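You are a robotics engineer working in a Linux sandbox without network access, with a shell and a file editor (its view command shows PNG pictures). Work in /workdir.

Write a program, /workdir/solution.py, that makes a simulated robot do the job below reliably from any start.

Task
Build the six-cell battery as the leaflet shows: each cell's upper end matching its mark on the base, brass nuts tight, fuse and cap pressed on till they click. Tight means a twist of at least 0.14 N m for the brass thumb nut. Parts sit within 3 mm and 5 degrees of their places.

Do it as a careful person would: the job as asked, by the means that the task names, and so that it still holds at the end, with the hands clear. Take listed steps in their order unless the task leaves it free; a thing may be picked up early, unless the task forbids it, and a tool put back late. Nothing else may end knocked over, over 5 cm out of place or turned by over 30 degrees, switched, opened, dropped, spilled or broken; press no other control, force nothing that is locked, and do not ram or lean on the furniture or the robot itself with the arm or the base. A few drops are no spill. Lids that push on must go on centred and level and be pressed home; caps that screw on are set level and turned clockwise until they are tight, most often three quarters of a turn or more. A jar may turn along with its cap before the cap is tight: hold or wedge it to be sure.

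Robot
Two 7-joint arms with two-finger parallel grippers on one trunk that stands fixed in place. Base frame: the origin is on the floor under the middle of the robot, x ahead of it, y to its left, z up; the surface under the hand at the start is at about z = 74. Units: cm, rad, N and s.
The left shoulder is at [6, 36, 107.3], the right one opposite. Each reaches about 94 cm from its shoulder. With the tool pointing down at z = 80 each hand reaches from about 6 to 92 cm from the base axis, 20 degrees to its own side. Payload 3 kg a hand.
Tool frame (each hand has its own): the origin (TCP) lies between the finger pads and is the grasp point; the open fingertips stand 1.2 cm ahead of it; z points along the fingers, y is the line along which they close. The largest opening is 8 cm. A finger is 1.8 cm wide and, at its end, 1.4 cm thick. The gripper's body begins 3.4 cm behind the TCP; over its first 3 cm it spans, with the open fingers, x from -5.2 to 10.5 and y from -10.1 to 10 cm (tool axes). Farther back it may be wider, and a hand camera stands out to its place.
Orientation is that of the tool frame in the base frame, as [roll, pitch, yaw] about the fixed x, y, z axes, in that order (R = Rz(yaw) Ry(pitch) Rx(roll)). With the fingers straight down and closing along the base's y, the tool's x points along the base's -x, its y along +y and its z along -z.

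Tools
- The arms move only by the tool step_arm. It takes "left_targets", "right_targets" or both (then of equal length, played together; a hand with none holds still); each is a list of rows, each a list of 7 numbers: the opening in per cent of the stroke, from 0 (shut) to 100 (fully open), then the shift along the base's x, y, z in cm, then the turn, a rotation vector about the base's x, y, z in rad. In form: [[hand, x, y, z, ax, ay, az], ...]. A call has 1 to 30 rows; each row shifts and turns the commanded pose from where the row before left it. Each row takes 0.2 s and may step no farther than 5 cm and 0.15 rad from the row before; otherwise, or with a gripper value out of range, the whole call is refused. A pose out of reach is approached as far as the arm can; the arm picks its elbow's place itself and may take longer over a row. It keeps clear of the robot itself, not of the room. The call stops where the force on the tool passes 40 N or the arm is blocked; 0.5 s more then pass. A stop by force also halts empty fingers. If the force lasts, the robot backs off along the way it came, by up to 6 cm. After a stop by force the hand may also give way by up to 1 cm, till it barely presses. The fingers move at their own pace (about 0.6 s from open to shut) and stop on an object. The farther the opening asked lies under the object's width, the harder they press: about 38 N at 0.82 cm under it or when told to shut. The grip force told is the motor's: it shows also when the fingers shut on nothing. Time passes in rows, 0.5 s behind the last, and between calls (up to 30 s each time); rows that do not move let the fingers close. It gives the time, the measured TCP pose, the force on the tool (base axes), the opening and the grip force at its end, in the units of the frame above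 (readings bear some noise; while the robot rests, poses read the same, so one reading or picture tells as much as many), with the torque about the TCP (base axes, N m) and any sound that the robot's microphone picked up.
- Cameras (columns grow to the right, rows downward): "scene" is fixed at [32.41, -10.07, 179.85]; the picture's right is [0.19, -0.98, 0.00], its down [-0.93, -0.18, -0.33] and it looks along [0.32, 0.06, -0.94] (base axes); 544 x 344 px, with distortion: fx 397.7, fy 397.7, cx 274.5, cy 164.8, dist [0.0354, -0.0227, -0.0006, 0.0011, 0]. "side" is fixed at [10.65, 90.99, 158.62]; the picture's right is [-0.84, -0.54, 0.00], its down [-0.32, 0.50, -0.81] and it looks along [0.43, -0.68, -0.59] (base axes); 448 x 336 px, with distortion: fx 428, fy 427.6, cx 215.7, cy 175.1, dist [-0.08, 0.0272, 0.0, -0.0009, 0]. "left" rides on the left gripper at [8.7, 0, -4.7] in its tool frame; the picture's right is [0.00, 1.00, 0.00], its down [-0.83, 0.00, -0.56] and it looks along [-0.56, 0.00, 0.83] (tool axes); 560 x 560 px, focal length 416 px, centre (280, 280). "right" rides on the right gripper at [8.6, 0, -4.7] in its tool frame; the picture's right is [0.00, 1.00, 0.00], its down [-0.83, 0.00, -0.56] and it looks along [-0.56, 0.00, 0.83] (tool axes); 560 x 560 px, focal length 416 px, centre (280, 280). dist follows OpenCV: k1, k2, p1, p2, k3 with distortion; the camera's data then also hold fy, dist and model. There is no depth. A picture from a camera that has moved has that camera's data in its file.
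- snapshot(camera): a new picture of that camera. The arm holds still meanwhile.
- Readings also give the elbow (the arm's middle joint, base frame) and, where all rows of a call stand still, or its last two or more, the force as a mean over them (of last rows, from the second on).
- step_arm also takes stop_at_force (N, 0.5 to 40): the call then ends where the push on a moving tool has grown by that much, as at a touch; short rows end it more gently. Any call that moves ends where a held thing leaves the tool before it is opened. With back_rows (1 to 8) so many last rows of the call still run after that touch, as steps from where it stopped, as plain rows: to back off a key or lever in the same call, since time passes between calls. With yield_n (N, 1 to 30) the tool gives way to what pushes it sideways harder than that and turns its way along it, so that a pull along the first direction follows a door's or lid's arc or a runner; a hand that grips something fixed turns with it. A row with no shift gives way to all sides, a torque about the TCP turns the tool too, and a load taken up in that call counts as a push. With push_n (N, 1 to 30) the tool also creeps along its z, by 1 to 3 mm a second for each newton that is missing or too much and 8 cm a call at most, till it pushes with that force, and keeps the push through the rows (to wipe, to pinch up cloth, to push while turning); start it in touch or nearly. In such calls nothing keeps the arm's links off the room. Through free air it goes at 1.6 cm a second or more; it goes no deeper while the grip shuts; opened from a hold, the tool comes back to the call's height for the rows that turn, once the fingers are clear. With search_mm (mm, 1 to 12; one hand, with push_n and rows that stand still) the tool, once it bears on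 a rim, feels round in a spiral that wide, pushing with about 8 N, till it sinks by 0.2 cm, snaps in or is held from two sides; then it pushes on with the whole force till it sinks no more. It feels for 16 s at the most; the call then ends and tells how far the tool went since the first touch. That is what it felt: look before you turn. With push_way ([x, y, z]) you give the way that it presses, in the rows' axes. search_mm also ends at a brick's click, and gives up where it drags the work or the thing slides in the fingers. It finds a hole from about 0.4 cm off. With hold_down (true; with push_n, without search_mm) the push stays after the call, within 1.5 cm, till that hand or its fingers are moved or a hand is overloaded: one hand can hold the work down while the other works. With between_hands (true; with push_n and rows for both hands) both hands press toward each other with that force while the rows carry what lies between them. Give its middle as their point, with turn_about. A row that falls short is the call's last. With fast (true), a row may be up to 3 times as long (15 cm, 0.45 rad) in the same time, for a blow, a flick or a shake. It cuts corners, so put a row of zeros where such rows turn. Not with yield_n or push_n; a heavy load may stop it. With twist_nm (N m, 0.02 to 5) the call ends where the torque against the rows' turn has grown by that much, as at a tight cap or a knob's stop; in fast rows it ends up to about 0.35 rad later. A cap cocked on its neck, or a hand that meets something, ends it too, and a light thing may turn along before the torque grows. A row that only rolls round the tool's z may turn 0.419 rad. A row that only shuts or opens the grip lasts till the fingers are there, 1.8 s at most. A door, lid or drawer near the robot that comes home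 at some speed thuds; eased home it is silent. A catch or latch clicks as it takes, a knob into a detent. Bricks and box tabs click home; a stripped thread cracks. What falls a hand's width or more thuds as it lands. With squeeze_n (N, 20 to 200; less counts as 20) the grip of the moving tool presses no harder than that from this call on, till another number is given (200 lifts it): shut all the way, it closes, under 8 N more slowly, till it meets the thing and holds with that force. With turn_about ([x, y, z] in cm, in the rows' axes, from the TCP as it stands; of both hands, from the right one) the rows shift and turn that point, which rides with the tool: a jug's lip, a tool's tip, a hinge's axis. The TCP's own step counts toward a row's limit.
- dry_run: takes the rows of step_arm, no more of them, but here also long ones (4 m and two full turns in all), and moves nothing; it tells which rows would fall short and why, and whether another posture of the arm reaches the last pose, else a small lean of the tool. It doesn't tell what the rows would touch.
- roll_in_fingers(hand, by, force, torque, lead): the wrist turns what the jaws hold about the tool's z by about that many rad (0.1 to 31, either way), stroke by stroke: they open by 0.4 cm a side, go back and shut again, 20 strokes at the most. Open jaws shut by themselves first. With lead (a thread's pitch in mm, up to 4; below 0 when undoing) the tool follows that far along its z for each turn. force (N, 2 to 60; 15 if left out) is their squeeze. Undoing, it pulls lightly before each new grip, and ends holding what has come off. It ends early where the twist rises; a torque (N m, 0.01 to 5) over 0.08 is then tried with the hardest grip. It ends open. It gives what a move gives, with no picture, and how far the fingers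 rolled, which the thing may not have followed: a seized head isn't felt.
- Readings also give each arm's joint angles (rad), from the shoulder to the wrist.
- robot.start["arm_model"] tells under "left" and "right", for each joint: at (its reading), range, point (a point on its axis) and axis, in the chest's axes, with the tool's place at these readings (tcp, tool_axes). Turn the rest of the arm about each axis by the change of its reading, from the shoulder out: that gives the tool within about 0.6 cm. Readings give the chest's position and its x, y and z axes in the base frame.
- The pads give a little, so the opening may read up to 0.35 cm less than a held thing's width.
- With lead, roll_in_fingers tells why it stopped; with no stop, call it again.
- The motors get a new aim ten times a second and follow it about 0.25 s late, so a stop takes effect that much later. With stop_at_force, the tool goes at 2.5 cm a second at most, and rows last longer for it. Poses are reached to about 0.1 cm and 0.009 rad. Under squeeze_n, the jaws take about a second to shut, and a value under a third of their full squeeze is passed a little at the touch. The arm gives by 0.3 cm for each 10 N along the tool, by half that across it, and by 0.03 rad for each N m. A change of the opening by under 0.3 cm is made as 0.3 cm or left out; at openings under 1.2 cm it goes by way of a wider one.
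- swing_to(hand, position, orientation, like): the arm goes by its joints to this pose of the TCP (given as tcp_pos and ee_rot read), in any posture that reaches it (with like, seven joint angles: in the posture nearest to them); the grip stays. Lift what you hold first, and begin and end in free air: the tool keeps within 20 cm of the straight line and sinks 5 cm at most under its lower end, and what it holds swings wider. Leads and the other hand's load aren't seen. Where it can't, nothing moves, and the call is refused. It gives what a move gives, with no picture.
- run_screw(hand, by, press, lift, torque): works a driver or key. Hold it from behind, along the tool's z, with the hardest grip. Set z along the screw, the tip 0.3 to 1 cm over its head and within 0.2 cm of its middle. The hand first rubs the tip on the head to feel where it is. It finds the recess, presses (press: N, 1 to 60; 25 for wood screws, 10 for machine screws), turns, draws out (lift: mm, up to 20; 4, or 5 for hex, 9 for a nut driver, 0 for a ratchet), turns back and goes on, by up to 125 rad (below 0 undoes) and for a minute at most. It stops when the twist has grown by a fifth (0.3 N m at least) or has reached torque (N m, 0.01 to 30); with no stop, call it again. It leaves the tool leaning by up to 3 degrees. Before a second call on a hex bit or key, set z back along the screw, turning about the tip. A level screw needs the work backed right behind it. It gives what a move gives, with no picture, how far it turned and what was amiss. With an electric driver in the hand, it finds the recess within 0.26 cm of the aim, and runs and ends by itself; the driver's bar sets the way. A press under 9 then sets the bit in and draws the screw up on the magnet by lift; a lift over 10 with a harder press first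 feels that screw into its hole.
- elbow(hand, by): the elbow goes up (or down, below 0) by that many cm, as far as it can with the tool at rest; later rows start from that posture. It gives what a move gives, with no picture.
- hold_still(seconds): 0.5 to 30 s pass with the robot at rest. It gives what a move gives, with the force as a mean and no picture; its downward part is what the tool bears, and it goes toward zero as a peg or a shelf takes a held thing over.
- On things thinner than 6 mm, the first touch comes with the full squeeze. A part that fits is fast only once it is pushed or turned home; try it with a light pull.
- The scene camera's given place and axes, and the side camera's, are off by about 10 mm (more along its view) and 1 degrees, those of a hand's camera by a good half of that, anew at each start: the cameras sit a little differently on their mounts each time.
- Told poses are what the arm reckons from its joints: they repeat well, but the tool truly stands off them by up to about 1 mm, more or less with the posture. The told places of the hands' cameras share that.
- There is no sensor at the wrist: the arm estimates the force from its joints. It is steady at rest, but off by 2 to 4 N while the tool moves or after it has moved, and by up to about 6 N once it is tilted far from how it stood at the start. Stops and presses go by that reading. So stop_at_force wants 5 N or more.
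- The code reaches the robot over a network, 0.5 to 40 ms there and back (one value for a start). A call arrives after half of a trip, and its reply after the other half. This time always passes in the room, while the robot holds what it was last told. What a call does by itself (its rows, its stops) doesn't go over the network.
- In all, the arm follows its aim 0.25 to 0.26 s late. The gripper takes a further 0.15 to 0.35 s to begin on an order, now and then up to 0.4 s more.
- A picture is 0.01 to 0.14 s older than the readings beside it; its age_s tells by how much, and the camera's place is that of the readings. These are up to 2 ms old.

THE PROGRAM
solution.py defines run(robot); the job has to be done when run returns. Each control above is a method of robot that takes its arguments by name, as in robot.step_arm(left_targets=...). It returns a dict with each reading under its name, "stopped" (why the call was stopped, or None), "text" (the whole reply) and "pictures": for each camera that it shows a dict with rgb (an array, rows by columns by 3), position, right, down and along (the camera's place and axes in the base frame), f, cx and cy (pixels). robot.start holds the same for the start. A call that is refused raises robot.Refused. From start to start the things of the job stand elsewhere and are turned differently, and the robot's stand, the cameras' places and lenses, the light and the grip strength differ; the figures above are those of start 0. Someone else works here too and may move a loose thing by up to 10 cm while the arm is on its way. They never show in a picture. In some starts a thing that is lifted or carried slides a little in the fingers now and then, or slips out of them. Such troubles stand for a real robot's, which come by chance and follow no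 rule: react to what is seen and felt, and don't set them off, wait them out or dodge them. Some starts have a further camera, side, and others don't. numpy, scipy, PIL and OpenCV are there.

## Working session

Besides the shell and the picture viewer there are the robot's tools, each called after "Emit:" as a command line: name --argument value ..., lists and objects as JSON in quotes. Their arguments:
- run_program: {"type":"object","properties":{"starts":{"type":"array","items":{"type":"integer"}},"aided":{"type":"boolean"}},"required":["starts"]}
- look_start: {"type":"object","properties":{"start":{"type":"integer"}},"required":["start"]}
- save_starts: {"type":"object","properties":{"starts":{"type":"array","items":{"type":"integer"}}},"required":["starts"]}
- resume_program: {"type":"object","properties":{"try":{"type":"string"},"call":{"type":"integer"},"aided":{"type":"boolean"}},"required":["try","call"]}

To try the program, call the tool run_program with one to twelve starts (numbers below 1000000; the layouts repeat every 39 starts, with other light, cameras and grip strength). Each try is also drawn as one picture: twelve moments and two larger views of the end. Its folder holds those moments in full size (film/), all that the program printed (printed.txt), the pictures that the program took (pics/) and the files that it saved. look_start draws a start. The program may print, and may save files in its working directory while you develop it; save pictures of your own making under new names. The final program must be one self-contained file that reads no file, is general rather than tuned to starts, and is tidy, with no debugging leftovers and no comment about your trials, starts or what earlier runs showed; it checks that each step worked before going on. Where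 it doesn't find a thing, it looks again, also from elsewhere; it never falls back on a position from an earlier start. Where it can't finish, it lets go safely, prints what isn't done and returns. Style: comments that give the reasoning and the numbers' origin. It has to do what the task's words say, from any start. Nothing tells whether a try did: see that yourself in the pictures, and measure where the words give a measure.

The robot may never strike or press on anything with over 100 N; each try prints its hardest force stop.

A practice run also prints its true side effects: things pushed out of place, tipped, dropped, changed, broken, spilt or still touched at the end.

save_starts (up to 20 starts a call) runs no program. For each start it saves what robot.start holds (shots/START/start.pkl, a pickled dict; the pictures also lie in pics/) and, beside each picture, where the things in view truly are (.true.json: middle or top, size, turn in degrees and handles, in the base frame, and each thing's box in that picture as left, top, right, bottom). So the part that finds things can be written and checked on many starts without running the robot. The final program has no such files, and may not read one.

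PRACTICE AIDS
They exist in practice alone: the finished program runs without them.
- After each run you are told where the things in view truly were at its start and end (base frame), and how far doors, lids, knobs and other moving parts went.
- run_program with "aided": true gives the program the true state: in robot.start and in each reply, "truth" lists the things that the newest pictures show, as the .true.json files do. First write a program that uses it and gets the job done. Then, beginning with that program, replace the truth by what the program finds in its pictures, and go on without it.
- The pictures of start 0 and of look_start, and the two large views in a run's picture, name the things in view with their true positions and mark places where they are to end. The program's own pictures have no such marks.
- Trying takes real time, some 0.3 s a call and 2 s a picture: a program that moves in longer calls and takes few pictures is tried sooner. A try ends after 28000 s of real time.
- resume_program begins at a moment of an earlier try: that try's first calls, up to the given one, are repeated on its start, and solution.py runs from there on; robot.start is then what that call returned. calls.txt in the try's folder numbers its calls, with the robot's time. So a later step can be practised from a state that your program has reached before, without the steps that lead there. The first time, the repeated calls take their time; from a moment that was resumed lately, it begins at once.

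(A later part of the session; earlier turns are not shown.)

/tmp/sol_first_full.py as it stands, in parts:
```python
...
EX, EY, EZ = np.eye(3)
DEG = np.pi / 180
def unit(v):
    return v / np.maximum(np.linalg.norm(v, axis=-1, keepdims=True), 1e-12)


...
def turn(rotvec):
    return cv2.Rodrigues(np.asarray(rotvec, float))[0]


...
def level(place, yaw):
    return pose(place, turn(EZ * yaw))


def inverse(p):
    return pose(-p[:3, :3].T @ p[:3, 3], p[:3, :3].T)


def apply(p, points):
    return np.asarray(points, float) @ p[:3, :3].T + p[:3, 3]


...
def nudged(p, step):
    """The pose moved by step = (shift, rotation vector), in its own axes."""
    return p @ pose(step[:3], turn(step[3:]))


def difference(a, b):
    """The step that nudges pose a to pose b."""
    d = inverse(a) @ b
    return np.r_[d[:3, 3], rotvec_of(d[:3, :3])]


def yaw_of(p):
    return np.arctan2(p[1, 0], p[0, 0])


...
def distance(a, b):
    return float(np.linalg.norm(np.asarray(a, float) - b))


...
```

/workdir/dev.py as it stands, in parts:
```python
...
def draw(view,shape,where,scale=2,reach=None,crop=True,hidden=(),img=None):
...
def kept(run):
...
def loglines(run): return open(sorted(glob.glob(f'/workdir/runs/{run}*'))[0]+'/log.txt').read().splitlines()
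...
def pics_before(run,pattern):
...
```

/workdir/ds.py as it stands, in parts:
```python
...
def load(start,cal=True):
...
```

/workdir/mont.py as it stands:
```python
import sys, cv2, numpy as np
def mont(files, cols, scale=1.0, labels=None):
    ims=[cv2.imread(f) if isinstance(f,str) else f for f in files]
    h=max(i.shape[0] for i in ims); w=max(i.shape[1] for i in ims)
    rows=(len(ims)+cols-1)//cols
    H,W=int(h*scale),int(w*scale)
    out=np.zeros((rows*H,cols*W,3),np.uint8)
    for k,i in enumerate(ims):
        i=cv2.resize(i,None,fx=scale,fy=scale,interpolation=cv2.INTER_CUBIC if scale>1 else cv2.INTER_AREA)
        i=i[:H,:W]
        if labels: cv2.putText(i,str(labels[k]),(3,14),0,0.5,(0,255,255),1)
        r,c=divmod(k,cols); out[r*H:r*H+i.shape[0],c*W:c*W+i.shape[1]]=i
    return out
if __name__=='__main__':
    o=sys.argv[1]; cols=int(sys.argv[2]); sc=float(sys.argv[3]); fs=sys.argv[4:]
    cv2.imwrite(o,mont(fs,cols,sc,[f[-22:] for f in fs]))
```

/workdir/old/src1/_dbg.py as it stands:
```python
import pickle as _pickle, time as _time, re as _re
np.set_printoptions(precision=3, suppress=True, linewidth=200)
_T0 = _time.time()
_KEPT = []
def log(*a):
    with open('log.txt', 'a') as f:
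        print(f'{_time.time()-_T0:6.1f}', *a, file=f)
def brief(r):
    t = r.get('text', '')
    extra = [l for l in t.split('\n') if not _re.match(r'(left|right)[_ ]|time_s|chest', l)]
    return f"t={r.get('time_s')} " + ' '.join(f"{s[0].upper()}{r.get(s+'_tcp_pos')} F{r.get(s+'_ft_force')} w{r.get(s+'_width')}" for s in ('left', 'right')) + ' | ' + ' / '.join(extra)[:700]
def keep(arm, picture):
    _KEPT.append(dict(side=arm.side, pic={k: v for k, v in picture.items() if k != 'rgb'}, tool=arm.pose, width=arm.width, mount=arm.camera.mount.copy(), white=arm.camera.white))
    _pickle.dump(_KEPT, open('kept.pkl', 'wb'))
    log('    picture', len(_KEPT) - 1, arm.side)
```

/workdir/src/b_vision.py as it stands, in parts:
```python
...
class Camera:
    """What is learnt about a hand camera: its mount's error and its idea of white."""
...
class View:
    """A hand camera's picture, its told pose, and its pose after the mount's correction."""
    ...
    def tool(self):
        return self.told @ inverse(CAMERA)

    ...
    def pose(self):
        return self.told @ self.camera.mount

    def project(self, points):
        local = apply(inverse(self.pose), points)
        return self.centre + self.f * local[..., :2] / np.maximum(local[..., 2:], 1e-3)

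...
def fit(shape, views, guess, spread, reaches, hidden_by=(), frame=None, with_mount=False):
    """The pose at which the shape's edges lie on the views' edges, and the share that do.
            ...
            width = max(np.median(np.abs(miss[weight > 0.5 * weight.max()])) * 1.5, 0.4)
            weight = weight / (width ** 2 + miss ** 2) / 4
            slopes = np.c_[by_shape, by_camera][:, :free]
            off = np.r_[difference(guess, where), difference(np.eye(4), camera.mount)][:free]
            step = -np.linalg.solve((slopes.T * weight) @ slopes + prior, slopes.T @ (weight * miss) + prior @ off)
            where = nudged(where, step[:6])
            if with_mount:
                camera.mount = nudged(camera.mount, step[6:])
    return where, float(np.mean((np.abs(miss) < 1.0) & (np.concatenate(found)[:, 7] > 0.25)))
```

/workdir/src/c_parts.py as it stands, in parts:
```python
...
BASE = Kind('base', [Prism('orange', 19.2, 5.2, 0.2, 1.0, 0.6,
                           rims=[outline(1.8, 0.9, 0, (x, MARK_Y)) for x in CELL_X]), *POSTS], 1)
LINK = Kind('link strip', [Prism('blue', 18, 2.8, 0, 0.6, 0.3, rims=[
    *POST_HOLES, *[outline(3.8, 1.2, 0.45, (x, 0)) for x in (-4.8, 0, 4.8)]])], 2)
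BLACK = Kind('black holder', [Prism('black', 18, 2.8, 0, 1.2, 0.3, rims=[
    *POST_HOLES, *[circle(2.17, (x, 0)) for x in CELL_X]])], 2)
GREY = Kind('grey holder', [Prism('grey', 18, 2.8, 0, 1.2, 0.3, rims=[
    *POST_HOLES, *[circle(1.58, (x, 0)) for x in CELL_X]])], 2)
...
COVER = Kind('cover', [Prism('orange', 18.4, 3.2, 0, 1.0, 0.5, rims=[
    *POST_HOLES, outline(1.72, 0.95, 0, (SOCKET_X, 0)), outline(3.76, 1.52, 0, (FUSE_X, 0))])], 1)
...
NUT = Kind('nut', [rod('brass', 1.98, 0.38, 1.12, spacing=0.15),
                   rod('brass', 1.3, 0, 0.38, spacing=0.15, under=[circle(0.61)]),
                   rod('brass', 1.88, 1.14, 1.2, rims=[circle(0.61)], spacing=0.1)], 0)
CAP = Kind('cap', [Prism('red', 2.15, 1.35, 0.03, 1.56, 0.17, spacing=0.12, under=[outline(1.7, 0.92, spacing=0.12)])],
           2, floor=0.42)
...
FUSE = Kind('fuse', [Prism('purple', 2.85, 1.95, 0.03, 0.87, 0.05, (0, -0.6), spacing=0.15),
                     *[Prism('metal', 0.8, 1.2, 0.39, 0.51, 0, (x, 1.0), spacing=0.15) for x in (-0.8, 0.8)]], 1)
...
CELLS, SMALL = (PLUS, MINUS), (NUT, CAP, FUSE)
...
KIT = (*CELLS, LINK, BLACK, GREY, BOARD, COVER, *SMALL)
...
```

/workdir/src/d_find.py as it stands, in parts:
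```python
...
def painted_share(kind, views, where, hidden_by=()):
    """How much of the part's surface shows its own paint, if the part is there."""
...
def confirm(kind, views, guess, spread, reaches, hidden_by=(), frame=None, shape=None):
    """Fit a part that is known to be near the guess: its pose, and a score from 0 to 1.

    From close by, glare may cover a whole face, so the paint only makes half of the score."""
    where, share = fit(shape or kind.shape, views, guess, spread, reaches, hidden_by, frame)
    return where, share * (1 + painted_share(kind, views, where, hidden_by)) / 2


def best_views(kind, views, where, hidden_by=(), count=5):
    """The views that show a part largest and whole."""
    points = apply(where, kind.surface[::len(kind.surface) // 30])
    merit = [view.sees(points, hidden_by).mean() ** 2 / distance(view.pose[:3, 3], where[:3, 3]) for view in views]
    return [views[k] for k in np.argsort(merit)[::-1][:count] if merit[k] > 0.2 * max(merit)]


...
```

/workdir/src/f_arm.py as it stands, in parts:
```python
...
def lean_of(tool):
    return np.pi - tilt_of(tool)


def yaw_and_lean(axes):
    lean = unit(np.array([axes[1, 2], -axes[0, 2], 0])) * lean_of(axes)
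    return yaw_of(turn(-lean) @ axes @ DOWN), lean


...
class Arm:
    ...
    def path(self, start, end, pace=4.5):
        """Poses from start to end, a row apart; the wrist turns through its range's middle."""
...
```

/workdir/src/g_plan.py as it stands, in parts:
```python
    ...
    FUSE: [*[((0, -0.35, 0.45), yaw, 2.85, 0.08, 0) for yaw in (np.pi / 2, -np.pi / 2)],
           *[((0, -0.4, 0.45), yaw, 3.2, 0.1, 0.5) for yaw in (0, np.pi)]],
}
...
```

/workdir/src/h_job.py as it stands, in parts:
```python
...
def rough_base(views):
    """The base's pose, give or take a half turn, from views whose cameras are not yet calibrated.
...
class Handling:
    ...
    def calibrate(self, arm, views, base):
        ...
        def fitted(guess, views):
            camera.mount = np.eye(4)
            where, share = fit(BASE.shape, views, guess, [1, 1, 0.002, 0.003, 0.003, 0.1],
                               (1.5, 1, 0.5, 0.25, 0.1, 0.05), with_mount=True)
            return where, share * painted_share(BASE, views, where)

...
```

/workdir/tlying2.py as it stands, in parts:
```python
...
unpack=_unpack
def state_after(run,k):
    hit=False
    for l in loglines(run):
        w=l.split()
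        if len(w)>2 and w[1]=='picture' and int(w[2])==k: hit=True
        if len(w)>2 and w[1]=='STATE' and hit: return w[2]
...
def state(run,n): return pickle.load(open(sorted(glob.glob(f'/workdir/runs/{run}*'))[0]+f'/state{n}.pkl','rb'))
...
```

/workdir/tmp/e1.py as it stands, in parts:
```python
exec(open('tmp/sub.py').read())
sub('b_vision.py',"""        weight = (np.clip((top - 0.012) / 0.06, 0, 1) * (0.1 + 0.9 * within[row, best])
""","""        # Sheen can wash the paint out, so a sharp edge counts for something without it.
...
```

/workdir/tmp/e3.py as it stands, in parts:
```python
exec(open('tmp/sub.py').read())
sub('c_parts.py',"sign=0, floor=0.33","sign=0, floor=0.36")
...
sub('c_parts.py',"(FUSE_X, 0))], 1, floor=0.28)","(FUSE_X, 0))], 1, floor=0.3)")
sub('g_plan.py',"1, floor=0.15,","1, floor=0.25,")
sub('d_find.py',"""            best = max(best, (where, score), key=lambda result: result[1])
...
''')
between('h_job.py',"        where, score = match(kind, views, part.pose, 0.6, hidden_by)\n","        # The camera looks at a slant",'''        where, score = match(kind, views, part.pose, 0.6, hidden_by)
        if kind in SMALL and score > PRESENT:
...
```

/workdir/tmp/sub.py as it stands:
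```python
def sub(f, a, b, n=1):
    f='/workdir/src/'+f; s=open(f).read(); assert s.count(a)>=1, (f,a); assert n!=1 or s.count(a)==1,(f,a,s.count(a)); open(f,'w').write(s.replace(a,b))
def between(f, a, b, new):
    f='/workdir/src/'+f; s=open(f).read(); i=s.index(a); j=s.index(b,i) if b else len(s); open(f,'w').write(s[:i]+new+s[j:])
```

```bash
cd /workdir && f(){ ./lg $1 | awk "/$2/{p=1} p" | grep -v "picture\|STATE\|DRY\|SURVEYED" | sed -E 's/ J\[[^]]*\]//; s/the force on the tool changed.*/FORCE/' | cut -c1-${4:-190} | head -$3; }; f 039_start106 "PICK.*fuse" 75 | grep -v "    +.*| $"; echo; ./lg 039_start113 | grep "PUT.*nut\|HELD nut\|GRIP\|TAKE.*nut\|INSPECT nut\|STAGE\|DOWN nut" | tail -22 | cut -c1-170
```

```text
 818.0 PICK 1.47 right fuse
 834.2 LIES [(1, (0.35)), (114, (0.08)), (91, (0.07))]
 834.2 INSPECT fuse 0.47 [ 65.879 -29.612  74.654] 1 [-0.07  -0.101 -0.142 -0.021  0.007  0.018]
 835.3 PICK 1.39 right fuse
 837.1 TAKE right fuse 0.53 cost 0.8 lean 23 True [-0.073  0.148  0.     0.    -0.     0.002]
 838.2 GRIP 2.79 2.85
 841.1 HELD fuse 0.61 7 [ 0.028  0.291 -0.365 -0.19   0.01  -0.003]
 841.1 PUT right fuse (0, 0) False
 847.2 STAGE 1.6
 852.2 HELD fuse 0.65 1 [-0.023  0.025 -0.    -0.014 -0.006 -0.   ]
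 852.8 DOWN fuse [56.065 -0.031 74.   ] -29
 854.1 PICK 1.03 right fuse
 875.1 LIES [(0, (0.7)), (91, (0.09)), (85, (0.14))]
 875.2 INSPECT fuse 0.77 [55.844 -0.39  74.019] 0 [-0.017 -0.42   0.019  0.001  0.002  0.009]
 877.0 PICK 1.12 right fuse
 878.5 TAKE right fuse 0.86 cost 0.8 lean 23 True [ 0.004  0.126  0.001  0.     0.    -0.002]
 879.6 GRIP 2.79 2.85
 881.0 HELD fuse 0.64 6 [-0.002 -0.179 -0.106 -0.216 -0.002  0.   ]
 881.0 PUT right fuse (0, 0) False
 884.2 STAGE 1.48
 885.3 HELD fuse 0.81 1 [ 0.001  0.083 -0.003 -0.    -0.001 -0.001]
 885.9 DOWN fuse [56.077  0.016 74.   ] -29
 886.9 PICK 1.03 right fuse
 906.0 LIES [(0, (0.64)), (111, (0.09)), (86, (0.15))]
 906.1 INSPECT fuse 0.71 [56.091 -0.074 74.127] 0 [ 0.056 -0.072  0.127 -0.002 -0.002 -0.012]
 907.9 PICK 1.03 right fuse
 909.4 TAKE right fuse 0.85 cost 0.8 lean 23 True [0.089 0.087 0.001 0.    0.    0.002]
 910.4 GRIP 2.81 2.85
 913.3 HELD fuse 0.59 28 [-0.034 -0.345 -0.149 -0.286 -0.001 -0.   ]
 913.3 PUT right fuse (0, 0) False
 915.8 STAGE 1.38
 917.0 HELD fuse 0.79 1 [0.024 0.145 0.029 0.024 0.001 0.   ]
 917.7 DOWN fuse [56.134  0.015 74.   ] -30
 918.8 PICK 1.03 right fuse
 934.2 LIES [(1, (0.46)), (90, (0.09)), (91, (0.13))]
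 934.2 INSPECT fuse 0.51 [56.213  0.203 74.073] 1 [-0.026  0.202  0.073  0.009  0.006  0.01 ]
 935.8 PICK 1.03 right fuse

1083.4 HELD nut 0.62 1 [ 0.254 -0.159  0.116  0.002  0.01  -0.   ]
1083.4 PUT left nut (0, 0) False
1085.4 STAGE 0.55
1086.3 HELD nut 0.71 1 [0.052 0.03  0.032 0.013 0.    0.   ]
1087.0 DOWN nut [60.088  4.04  74.   ] 60
1097.9 INSPECT nut 0.71 [59.856  3.863 74.044] 2 [-0.27   0.11   0.044  0.011  0.033  0.   ]
1100.3 TAKE left nut 0.72 cost 0.0 lean 0 True [ 0.057 -0.079  0.    -0.     0.     0.   ]
1101.4 GRIP 1.89 1.95
1103.0 HELD nut 0.68 1 [ 0.243 -0.16   0.091  0.005  0.008 -0.   ]
1103.0 PUT left nut (0, 0) False
1106.0 STAGE 0.55
1106.8 HELD nut 0.72 1 [ 0.044  0.022  0.029  0.008  0.004 -0.   ]
1107.4 DOWN nut [60.025  4.005 74.   ] 59
1115.8 INSPECT nut 0.83 [59.863  3.826 74.055] 2 [-0.236  0.049  0.055  0.017  0.033  0.   ]
1117.9 TAKE left nut 0.67 cost 0.0 lean 0 True [ 0.043 -0.074  0.    -0.     0.    -0.   ]
1118.9 GRIP 1.87 1.95
1120.0 HELD nut 0.66 1 [ 0.253 -0.148  0.184  0.003  0.005 -0.   ]
1120.0 PUT left nut (0, 0) False
1123.5 STAGE 0.55
1124.4 HELD nut 0.69 1 [0.013 0.009 0.01  0.002 0.001 0.   ]
1125.0 DOWN nut [60.004  3.996 74.   ] 60
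1130.2 INSPECT nut 0.85 [59.881  3.907 74.028] 2 [-0.139  0.061  0.028  0.016  0.037  0.   ]
```

```bash
cd /workdir && cat > tmp/held.py <<'EOF'
from tlying2 import *
# overlay of the expected (left) and the accepted (right) in-hand pose
ims=[]
for run,pat,which in (('039_start113','HELD nut .* 1 \[ 0.2',(-1,-2)),('039_start106','HELD fuse 0.[56]',(0,2,3))):
    V=kept(run); H=pics_before(run,pat)
    for w in which:
        k,l=H[w]; v=V[k]; n=state_after(run,k); s=state(run,n); a=[a for a in s['arms'] if a['load']][0]; kind=unpack(a['load']).kind
        ch=np.array([float(x) for x in l.split('[')[1].rstrip(']').split()])
        held=a['held']; before=held@pose(kind.middle)@inverse(nudged(np.eye(4),ch))@pose(-kind.middle)
        print(l,'mount',difference(np.eye(4),v.camera.mount),'held',apply(held,kind.middle),'before',apply(before,kind.middle))
        for h in (before,held):
            w_=v.tool@h
            print('  score',round(confirm(kind,[v],w_,[1e-3]*6,(0.04,))[1],2))
            im=draw(v,kind.shape,w_,3,crop=False); c=(v.project(apply(v.tool@held,kind.middle))*3).astype(int)
            im=cv2.copyMakeBorder(im,300,300,300,300,0)[c[1]+70:c[1]+530,c[0]+30:c[0]+570]
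            ims.append(im)
    del V
cv2.imwrite('pics/a.png',mont(ims,4,0.8))
EOF
PYTHONPATH=$PYTHONPATH:/workdir python3 tmp/held.py; grep CAL runs/039_start113/log.txt runs/039_start106/log.txt
```

```text
1120.0 HELD nut 0.66 1 [ 0.253 -0.148  0.184  0.003  0.005 -0.   ] mount [ 1.044 -0.095  0.654 -0.001 -0.003  0.007] held [0.072 0.284 0.732] before [-0.002  0.     0.916]
  score 0.14
  score 0.68
1103.0 HELD nut 0.68 1 [ 0.243 -0.16   0.091  0.005  0.008 -0.   ] mount [ 1.044 -0.095  0.654 -0.001 -0.003  0.007] held [0.169 0.285 0.784] before [0.111 0.    0.875]
  score 0.17
  score 0.69
 841.1 HELD fuse 0.61 7 [ 0.028  0.291 -0.365 -0.19   0.01  -0.003] mount [ 0.334 -0.009 -1.074 -0.004 -0.006 -0.002] held [ 0.106 -0.028  1.523] before [ 0.232 -0.001  1.073]
  score 0.22
  score 0.66
 881.0 HELD fuse 0.64 6 [-0.002 -0.179 -0.106 -0.216 -0.002  0.   ] mount [ 0.334 -0.009 -1.074 -0.004 -0.006 -0.002] held [0.411 0.002 1.165] before [ 0.205 -0.     1.137]
  score 0.14
  score 0.74
 913.3 HELD fuse 0.59 28 [-0.034 -0.345 -0.149 -0.286 -0.001 -0.   ] mount [ 0.334 -0.009 -1.074 -0.004 -0.006 -0.002] held [0.573 0.034 1.121] before [0.197 0.    1.119]
  score 0.25
  score 0.68
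runs/039_start113/log.txt:  47.8 CAL left 5 0.67 0.92 [ 1.044 -0.095  0.654 -0.001 -0.003  0.007] True
runs/039_start113/log.txt:  84.7 CAL right 7 0.83 0.92 [-0.133 -0.144 -0.81   0.003 -0.009 -0.   ] True
runs/039_start106/log.txt:  53.0 CAL left 7 0.82 0.96 [ 0.68   0.254 -0.385 -0.001 -0.007 -0.005] True
runs/039_start106/log.txt:  85.4 CAL right 7 0.69 0.92 [ 0.334 -0.009 -1.074 -0.004 -0.006 -0.002] True/workdir/tmp/held.py:4: SyntaxWarning: invalid escape sequence '\['
  for run,pat,which in (('039_start113','HELD nut .* 1 \[ 0.2',(-1,-2)),('039_start106','HELD fuse 0.[56]',(0,2,3))):
```

View /workdir/pics/a.png

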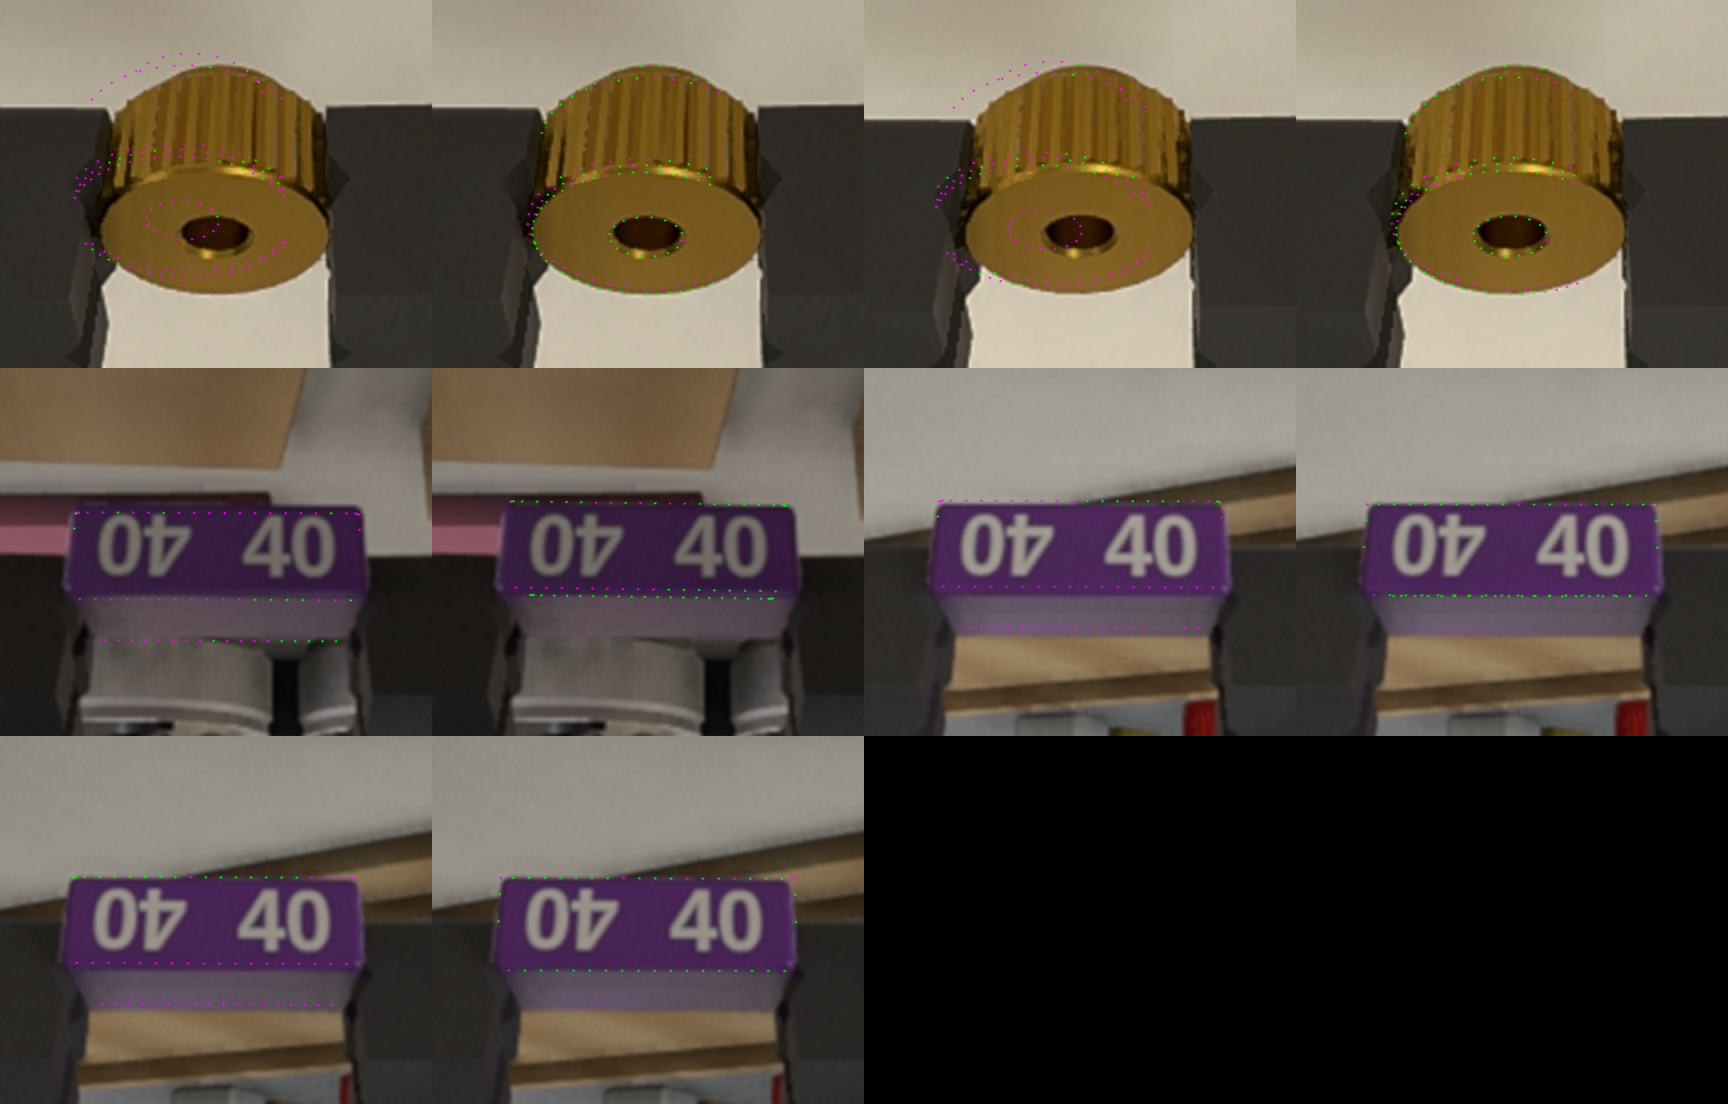

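```bash
cd /workdir && cat > tmp/calq.py <<'EOF'
from tlying2 import *
for d in sorted(glob.glob('runs/03[689]*')):
    run=os.path.basename(d); Y={0:[],1:[]}
    for f in glob.glob(d+'/state*.pkl'):
        s=pickle.load(open(f,'rb'))
        for i,a in enumerate(s['arms']):
            if a['load'] and isinstance(a['load'][0],str):
                k=unpack(a['load']).kind
                if k in CELLS: Y[i].append(apply(a['held'],(0,0,6.1))[1])
                elif k in (NUT,CAP,FUSE,LINK,BLACK,GREY,COVER): Y[i].append(apply(a['held'],k.middle)[1])
    cal=[l.split()[2:6] for l in loglines(run) if ' CAL ' in l][-2:]
    b=s['battery'][1]['pose'][:2,3]
    print(run,' '.join(f"{c[0][0]} n{c[1]} s{c[2]} y={np.median(Y[i]) if Y[i] else np.nan:+.2f}({len(Y[i])})" for i,c in enumerate(cal)))
EOF
PYTHONPATH=$PYTHONPATH:/workdir python3 tmp/calq.py
```

```text
036_start55 l n7 s0.7 y=+0.06(3) r n7 s0.7 y=-0.02(4)
036_start56 l n7 s0.75 y=-0.02(13) r n5 s0.68 y=+0.02(6)
036_start57 l n7 s0.71 y=-0.02(14) r n7 s0.76 y=-0.05(11)
036_start58 l n7 s0.75 y=-0.01(8) r n7 s0.8 y=-0.03(6)
036_start59 l n7 s0.84 y=+0.03(7) r n7 s0.81 y=+0.00(9)
036_start61 l n7 s0.7 y=+0.02(8) r n7 s0.77 y=+0.02(10)
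036_start63 l n7 s0.76 y=-0.02(10) r n7 s0.77 y=+0.00(7)
036_start64 l n7 s0.79 y=-0.01(3) r n7 s0.8 y=-0.00(11)
036_start65 l n7 s0.81 y=+0.01(10) r n7 s0.81 y=+0.00(12)
036_start66 l n7 s0.73 y=-0.03(7) r n7 s0.81 y=+0.02(9)
036_start67 l n7 s0.79 y=-0.05(4) r n7 s0.76 y=-0.02(1)
036_start68 l n7 s0.78 y=-0.00(9) r n7 s0.82 y=+0.02(5)
038_start39 l n7 s0.85 y=+0.01(5) r n7 s0.87 y=+0.03(7)
038_start40 l n7 s0.88 y=-0.01(14) r n7 s0.78 y=+0.01(15)
038_start50 r n7 s0.06 y=+nan(0) r n7 s0.06 y=+nan(0)
038_start60 l n7 s0.76 y=+0.03(7) r n7 s0.83 y=+0.03(7)
039_start102 l n7 s0.85 y=+0.02(7) r n7 s0.85 y=+0.05(8)
039_start104 l n7 s0.84 y=+0.04(5) r n7 s0.87 y=-0.03(11)
039_start106 l n7 s0.82 y=+0.03(5) r n7 s0.69 y=+0.00(21)
039_start108 l n7 s0.83 y=+0.00(7) r n7 s0.87 y=-0.00(8)
039_start113 l n5 s0.67 y=+0.28(14) r n7 s0.83 y=+0.03(10)
039_start78 l n6 s0.81 y=-0.02(6) r n6 s0.8 y=-0.03(11)
039_start84 l n7 s0.79 y=-0.02(8) r n7 s0.78 y=+0.04(7)
039_start89 l n7 s0.86 y=+0.00(7) r n7 s0.87 y=-0.03(9)
039_start91 l n7 s0.81 y=+nan(0) r n5 s0.88 y=+nan(0)
039_start95 l n7 s0.84 y=+0.00(11) r n5 s0.82 y=+0.02(6)
039_start96 l n7 s0.83 y=+0.01(9) r n7 s0.82 y=-0.01(9)
039_start98 l n7 s0.84 y=-0.00(11) r n7 s0.67 y=+0.03(10)
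```

```bash
cd /workdir && cat > tmp/cal113.py <<'EOF'
from dev import *
V=kept('039_start113')[:30]
own={'left':V[:9],'right':V[9:18]}; close={'left':V[18:23],'right':V[23:30]}
for v in V: v.camera.mount=np.eye(4)
base=rough_base(V[:18]); print(base[:3,3],yaw_of(base)/DEG)
for s in ('left','right'):
    cam=own[s][0].camera; cam.mount=np.eye(4)
    views=close[s]+best_views(BASE,own[s],base)
    print([(round(yaw_and_lean(v.tool[:3,:3])[0]/DEG),round(lean_of(v.tool)/DEG),round(distance(v.pose[:3,3],base[:3,3]))) for v in views])
    for g in (base,base@level((0,0,0),np.pi)):
      cam.mount=np.eye(4); w=g
      for rounds in range(3):
        w,share=fit(BASE.shape,views,w,[1,1,0.002,0.003,0.003,0.1],(1.5,1,0.5,0.25,0.1,0.05) if not rounds else (0.5,0.25,0.1,0.05),with_mount=True)
        print(s,w[:3,3],round(yaw_of(w)/DEG,1),round(share,2),difference(np.eye(4),cam.mount))
EOF
PYTHONPATH=$PYTHONPATH:/workdir python3 tmp/cal113.py; ./lg 039_start113 | grep "TRUTH\|ROUGH\|FOUND" | head -4 | cut -c1-130
```

```text
[74.763 -4.756 74.   ] 93.93529599670588
[(140, 24, 33), (-175, 24, 33), (-75, 14, 36), (-25, 14, 36), (24, 14, 36), (0, 18, 45), (0, 18, 52), (0, 14, 58), (0, 14, 62), (0, 18, 49)]
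left [73.874 -5.23  74.   ] 93.7 0.53 [ 0.942 -0.117  0.496 -0.002 -0.001  0.009]
left [73.871 -5.291 73.999] 93.7 0.72 [ 0.58  -0.043  0.624  0.     0.012  0.009]
left [73.872 -5.291 73.999] 93.7 0.72 [ 0.578 -0.043  0.623  0.     0.012  0.009]
left [73.859 -5.289 74.   ] -86.3 0.72 [ 1.043 -0.096  0.654 -0.001 -0.003  0.007]
left [73.858 -5.293 74.   ] -86.3 0.88 [ 0.579 -0.07   0.656  0.     0.012  0.009]
left [73.856 -5.293 73.999] -86.3 0.88 [ 0.577 -0.069  0.657  0.     0.012  0.009]
[(-146, 24, 33), (169, 24, 33), (119, 30, 29), (69, 0, 29), (19, 14, 37), (-31, 14, 36), (-76, 0, 38), (0, 18, 44), (0, 18, 46), (0, 18, 51), (0, 14, 57), (0, 14, 59)]
right [73.896 -5.422 73.999] 93.7 0.7 [-0.132 -0.11  -0.848  0.003 -0.009 -0.   ]
right [73.896 -5.422 73.998] 93.7 0.7 [-0.132 -0.11  -0.847  0.003 -0.009 -0.   ]
right [73.896 -5.422 73.997] 93.7 0.7 [-0.131 -0.111 -0.846  0.003 -0.009 -0.   ]
right [73.885 -5.419 73.999] -86.3 0.87 [-0.133 -0.144 -0.81   0.003 -0.009 -0.   ]
right [73.884 -5.419 73.998] -86.3 0.87 [-0.133 -0.144 -0.809  0.003 -0.009 -0.   ]
right [73.884 -5.419 73.997] -86.3 0.87 [-0.134 -0.145 -0.808  0.003 -0.009 -0.   ]
  28.9 ROUGH [(array([74.763, -4.756]), (0.65)), (array([72.628, 20.216]), (0.21)), (array([ 75.032, -10.067]), (0.24))]
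  60.6 ROUGH [(array([73.928, -5.5  ]), (0.64)), (array([73.266, 21.32 ]), (0.22)), (array([74.31 ,  0.785]), (0.23))]
 196.6 FOUND base[73.9 -5.5 74.6]t0s0.79 plus [ 83.  -15.4  77.6]t0s0.75 plus [63.7 -6.7 77.6]t0s0.62 plus [51.2 -9.  77.6]t0s0.50
 355.3 FOUND base[45.9  7.9 74.6]t0s0.73 plus [ 83.  -15.4  77.5]t0s0.71 plus [51.1 -9.  77.6]t0s0.64 plus [63.7 -6.7 77.6]t0s0.62
```

```bash
cd /workdir && python3 - <<'EOF'
exec(open('tmp/sub.py').read())
sub('h_job.py',"""            where, share = fit(BASE.shape, views, guess, [1, 1, 0.002, 0.003, 0.003, 0.1],
                               (1.5, 1, 0.5, 0.25, 0.1, 0.05), with_mount=True)""","""            # The mount's shift and its turn nearly make up for each other, so the fit settles slowly.
            where, share = fit(BASE.shape, views, guess, [1, 1, 0.002, 0.003, 0.003, 0.1],
                               (1.5, 1, *(0.5, 0.25, 0.1, 0.05) * 3), with_mount=True)""")
EOF
cat > tmp/mkheld.py <<'EOF'
# collect first in-hand pictures of small parts with the expected pose
from tlying2 import *
out=[]
for d in sorted(glob.glob('runs/03[89]*')):
    run=os.path.basename(d); L=loglines(run); V=None; last=None; grip=False
    for i,l in enumerate(L):
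        w=l.split()
        if len(w)<2: continue
        if w[1]=='picture': last=int(w[2])
        if w[1]=='GRIP': grip=True
        if w[1]=='STATE': grip=False
        if w[1]=='HELD' and grip and w[2] in('nut','cap','fuse'):
            grip=False
            if 'TROUBLE' in L[i+1]: continue
            V=V or kept(run); s=state(run,state_after(run,last)); a=[a for a in s['arms'] if a['load']][0]; kind=unpack(a['load']).kind
            take=[x for x in L[:i] if ' TAKE ' in x][-1]
            if 'True' not in take: continue
            ch=np.array([float(x) for x in l.split('[')[1].rstrip(']').split()])
            before=a['held']@pose(kind.middle)@inverse(nudged(np.eye(4),ch))@pose(-kind.middle)
            v=V[last]; out.append(dict(run=run[4:],t=w[0],kind=kind.name,before=before,view=dict(told=v.told,f=v.f,centre=v.centre,rgb=v.rgb,size=v.size,solids=v.solids),cam=v.camera.__dict__,line=' '.join(w[3:])))
    del V
pickle.dump(out,open('tmp/heldset.pkl','wb')); print(len(out))
EOF
PYTHONPATH=$PYTHONPATH:/workdir python3 tmp/mkheld.py
cat > tmp/theld.py <<'EOF'
from dev import *
K={k.name:k for k in KIT}
def cases():
    for c in pickle.load(open('tmp/heldset.pkl','rb')):
        v=View.__new__(View); v.__dict__.update(c['view']); v.camera=Camera(); v.camera.__dict__.update(c['cam']); yield c,K[c['kind']],v
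def constrained(kind,view,before):
    pads=view.tool@pose((0,0,0.6)); up=(view.tool@before)[:3,2]; across=unit(np.cross(pads[:3,1],up))
    frame=pose(pads[:3,3],np.column_stack([across,np.cross(up,across),up]))
    spread=[0.03 if kind is FUSE else 0.002,0.05,0.2,0.001,0.001,0.02 if kind.alike else 0.001]
    return max((confirm(kind,[view],view.tool@before@pose(-s*EZ),spread,(0.3,0.15,0.07,0.04),(),frame) for s in (0,0.4)),key=lambda f:f[1])
if __name__=='__main__':
  ims=[];labs=[]
  for c,kind,v in cases():
    w,s=constrained(kind,v,c['before'])
    if s<0.5 and not (c['run']=='start113' and kind is NUT) and not(c['run']=='start106' and float(c['t'])>950):
        print(len(ims),c['run'],c['t'],kind.name,round(s,2),round(painted_share(kind,[v],w),2),difference(v.tool@c['before'],w)[:3],'|',c['line'])
        im=draw(v,kind.shape,w,3,crop=False); p=(v.project(apply(w,kind.middle))*3).astype(int)
        ims.append(cv2.copyMakeBorder(im,300,300,300,300,0)[p[1]+100:p[1]+500,p[0]+80:p[0]+520]); labs.append(str(len(labs)))
  cv2.imwrite('pics/a.png',mont(ims,5,0.8,labs))
EOF
PYTHONPATH=$PYTHONPATH:/workdir python3 tmp/theld.py
```

```text
93
0 start39 155.2 fuse 0.29 0.93 [ 0.01 -0.01 -0.07] | 0.43 28 [ 0.004 -0.006 -0.069 0. 0. -0.009]
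1 start40 1093.1 nut 0.29 0.97 [0.001 0.005 0.013] | 0.43 28 [ 0.14 0.029 -0.097 0.035 0.126 0. ]
2 start40 1575.0 fuse 0.36 0.83 [ 0.011 -0.005 -0.001] | 0.71 1 [ 0.007 0.436 -0.192 -0.091 0.003 -0. ]
3 start40 1586.9 fuse 0.48 0.83 [-0.005 -0.01   0.01 ] | 0.72 0 [-0.004 -0.01 0.01 0. -0. 0.002]
4 start60 1239.0 fuse 0.49 0.77 [-0.046 -0.003 -0.01 ] | 0.74 0 [-0.041 -0.003 -0.01 -0. -0. 0.008]
5 start60 1295.7 cap 0.49 0.99 [-0.014 -0.     0.091] | 0.73 0 [-0.014 -0. 0.091 0. -0. 0.002]
6 start104 824.6 fuse 0.21 0.44 [-0.028  0.002 -0.17 ] | 0.69 1 [-0.015 0.175 -0.114 -0.081 -0.003 0.001]
7 start104 849.2 fuse 0.49 0.68 [-0.024  0.003 -0.028] | 0.71 0 [-0.028 0.003 -0.028 0. 0. -0.008]
8 start106 841.1 fuse 0.38 0.69 [ 0.012  0.005 -0.078] | 0.61 7 [ 0.028 0.291 -0.365 -0.19 0.01 -0.003]
9 start106 881.0 fuse 0.31 0.69 [-0.007  0.004  0.034] | 0.64 6 [-0.002 -0.179 -0.106 -0.216 -0.002 0. ]
10 start106 913.3 fuse 0.29 0.72 [0.014 0.002 0.02 ] | 0.59 28 [-0.034 -0.345 -0.149 -0.286 -0.001 -0. ]
11 start106 940.1 fuse 0.34 0.69 [ 0.001 -0.003  0.043] | 0.61 6 [-0.005 -0.136 -0.12 -0.224 0.003 -0. ]
12 start108 743.9 nut 0.34 0.97 [-0.     0.012  0.024] | 0.51 28 [-0. 0.012 0.024 0. 0. 0. ]
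13 start108 850.2 fuse 0.37 0.53 [-0.002 -0.006  0.036] | 0.59 28 [-0.001 -0.005 0.038 0. -0. 0.003]
14 start78 318.5 fuse 0.31 0.93 [ 0.011 -0.011 -0.003] | 0.47 28 [-0.005 -0.012 -0.003 0. 0. -0.026]
15 start78 1356.5 fuse 0.46 0.79 [ 0.029 -0.004 -0.   ] | 0.69 0 [ 0.028 -0.004 0. -0. 0. -0.002]
16 start84 1009.4 nut 0.26 0.61 [ 0.     0.01  -0.045] | 0.49 28 [ 0.142 0.035 -0.127 0.001 0.062 0. ]
17 start98 1405.1 cap 0.35 0.97 [-0.     0.013  0.122] | 0.94 1 [ 0.393 0.009 0.23 -0.002 0.009 -0. ]
```

View /workdir/pics/a.png

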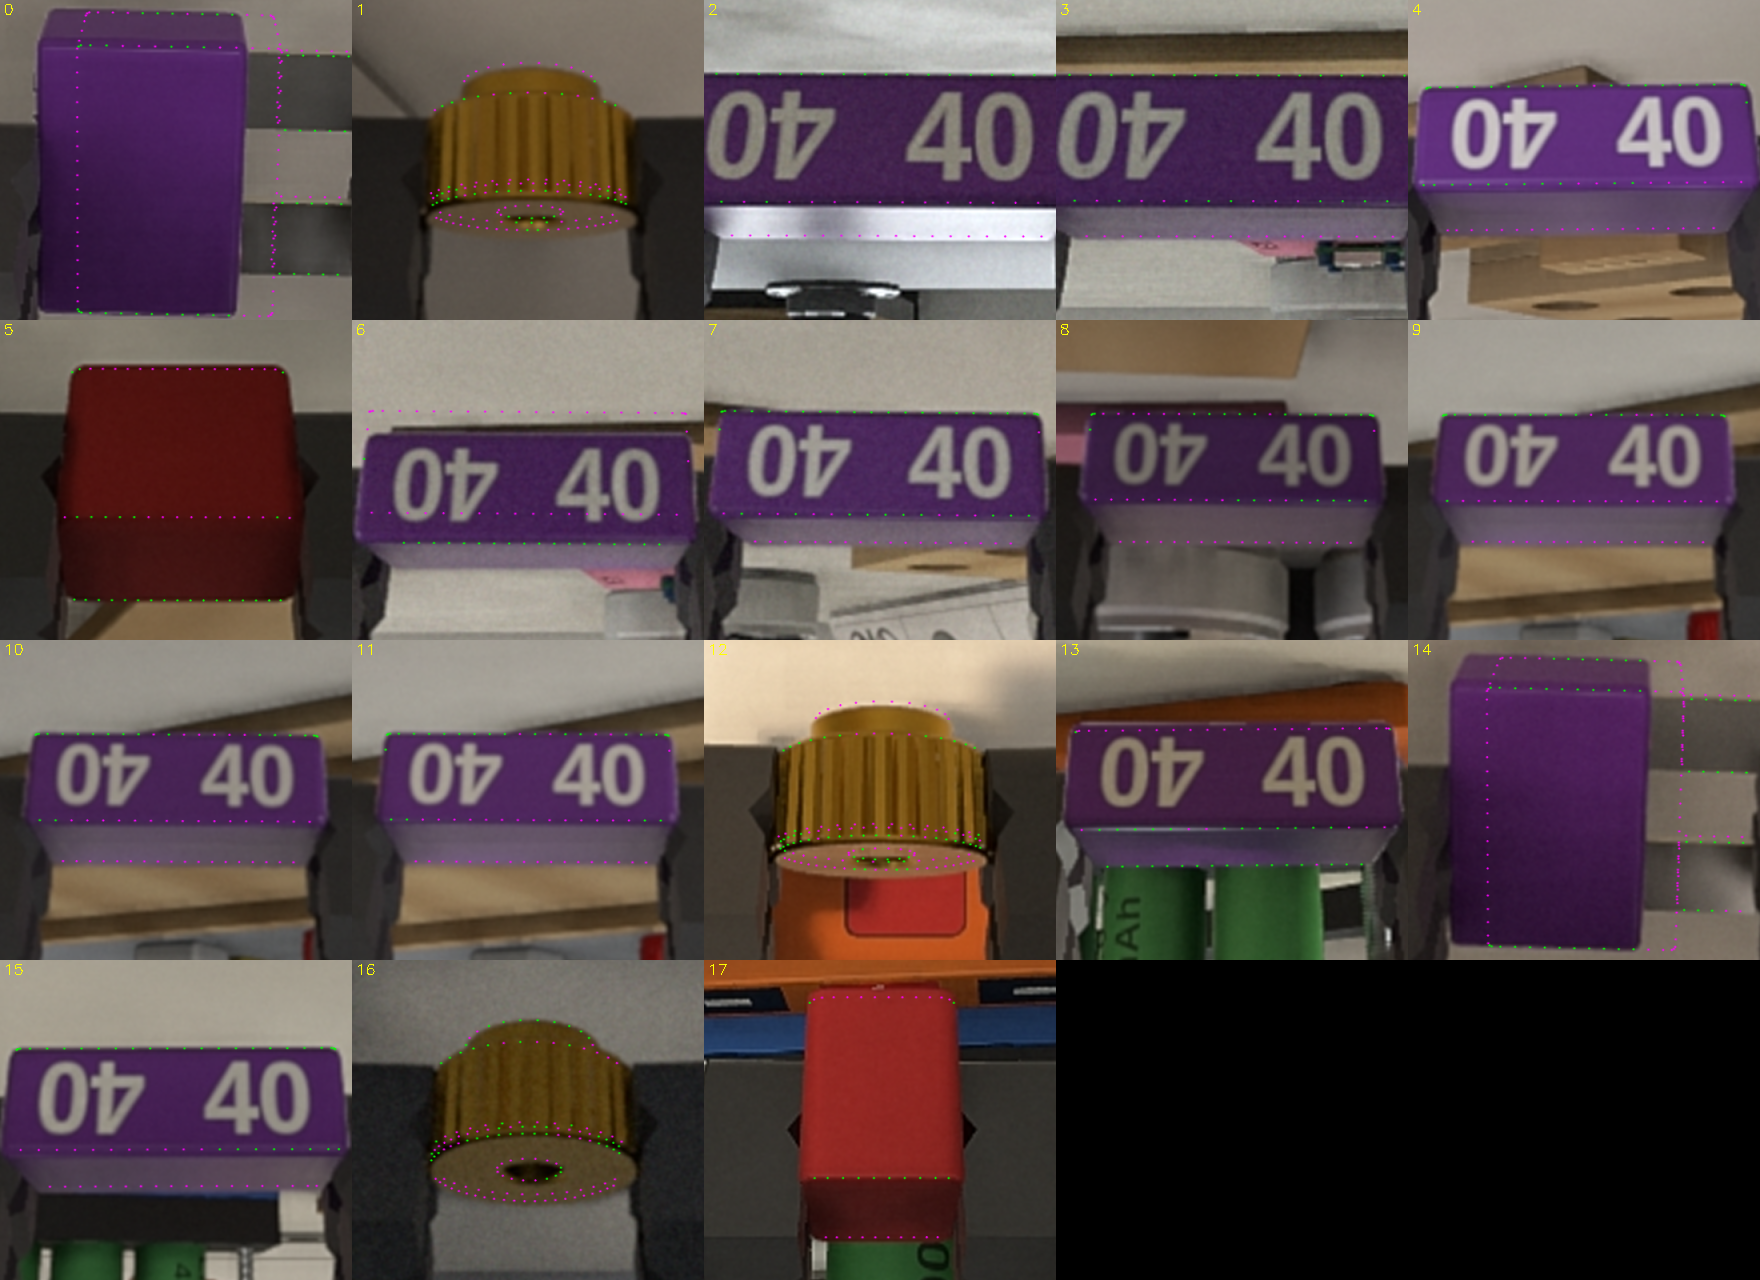

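```bash
cd /workdir && python3 - <<'EOF'
exec(open('tmp/sub.py').read())
sub('b_vision.py',"""    return where, float(np.mean((np.abs(miss) < 1.0) & (np.concatenate(found)[:, 7] > 0.25)))
""","""    # An edge counts within a pixel, or from close by within the 0.4 mm that the shapes are good to.
    near = np.abs(miss) < np.maximum(0.04 * np.linalg.norm(by_shape[:, :3], axis=1), 1.0)
    return where, float(np.mean(near & (np.concatenate(found)[:, 7] > 0.25)))
""")
sub('g_plan.py',"*[((0, -0.4, 0.45), yaw, 3.2, 0.1, 0.5) for yaw in (0, np.pi)]],","*[((0, 0, 0.45), yaw, 3.2, 0.1, 0.5) for yaw in (0, np.pi)]],")
EOF
cat > tmp/theld2.py <<'EOF'
exec(open('tmp/theld.py').read().split("if __name__")[0])
def constrained2(kind,view,before):
    pads=view.tool@pose((0,0,0.6)); up=(view.tool@before)[:3,2]; across=unit(np.cross(pads[:3,1],up))
    frame=pose(pads[:3,3],np.column_stack([across,np.cross(up,across),up]))
    spread=[0.03 if kind is FUSE else 0.002,0.05,0.2,0.001,0.001,0.02 if kind.alike else 0.001]
    return max((confirm(kind,[view],view.tool@before@pose(-s*EZ),spread,(0.15,0.07,0.04),(),frame) for s in (0,-0.15,0.15,0.3,0.5)),key=lambda f:f[1])
A=[]
for c,kind,v in cases():
    if c['run']=='start113' and kind is NUT: continue
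    w,s=constrained(kind,v,c['before']); w2,s2=constrained2(kind,v,c['before'])
    # what wrong starts get
    bad=max(constrained2(kind,v,pose((0,0,0.6),turn(sw*EY))@pose((0,0,-0.6))@c['before'])[1] for sw in (0.25,-0.25))
    A.append((s,s2,bad))
    if s2<0.55 or abs(s-s2)>0.1: print(c['run'],c['t'],kind.name,round(s,2),round(s2,2),'swung',round(bad,2),difference(v.tool@c['before'],w2)[:3])
print(np.percentile(A,[5,25,50,75,95],axis=0))
EOF
PYTHONPATH=$PYTHONPATH:/workdir python3 tmp/theld2.py
```

```text
start39 155.2 fuse 0.4 0.39 swung 0.27 [-0.006 -0.005 -0.038]
start40 1093.1 nut 0.38 0.54 swung 0.43 [0.003 0.009 0.066]
start40 1575.0 fuse 0.54 0.85 swung 0.77 [0.015 0.007 0.033]
start60 1239.0 fuse 0.56 0.66 swung 0.86 [-0.006 -0.007  0.042]
start104 824.6 fuse 0.28 0.76 swung 0.74 [-0.019 -0.005  0.042]
start104 962.6 cap 0.7 0.84 swung 0.72 [-0.039  0.     0.136]
start106 841.1 fuse 0.49 0.47 swung 0.86 [ 0.014  0.006 -0.08 ]
start106 881.0 fuse 0.35 0.69 swung 0.81 [ 0.002 -0.005  0.046]
start106 913.3 fuse 0.39 0.63 swung 0.85 [ 0.009 -0.008  0.035]
start106 967.9 fuse 0.46 0.65 swung 0.8 [ 0.002 -0.007  0.03 ]
start106 994.0 fuse 0.45 0.67 swung 0.79 [ 0.009 -0.006  0.026]
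start106 1011.8 fuse 0.38 0.55 swung 0.88 [ 0.001 -0.004  0.04 ]
start106 1036.9 fuse 0.42 0.68 swung 0.84 [ 0.003 -0.005  0.037]
start106 1058.5 fuse 0.51 0.7 swung 0.81 [ 0.005 -0.006  0.058]
start106 1100.2 fuse 0.56 0.68 swung 0.78 [ 0.004 -0.006  0.023]
start106 1116.9 fuse 0.37 0.43 swung 0.86 [-0.004 -0.007  0.024]
start106 1139.7 fuse 0.45 0.6 swung 0.82 [ 0.003 -0.006  0.05 ]
start108 743.9 nut 0.45 0.74 swung 0.5 [-0.     0.003  0.083]
start78 318.5 fuse 0.37 0.36 swung 0.28 [ 0.001 -0.004  0.016]
start78 1356.5 fuse 0.46 0.61 swung 0.87 [-0.009 -0.008  0.061]
start98 1405.1 cap 0.58 0.44 swung 0.88 [-0.     0.019  0.042]
[[0.381 0.47  0.363]
 [0.562 0.681 0.429]
 [0.787 0.804 0.5  ]
 [0.848 0.853 0.775]
 [0.9   0.907 0.868]]
```

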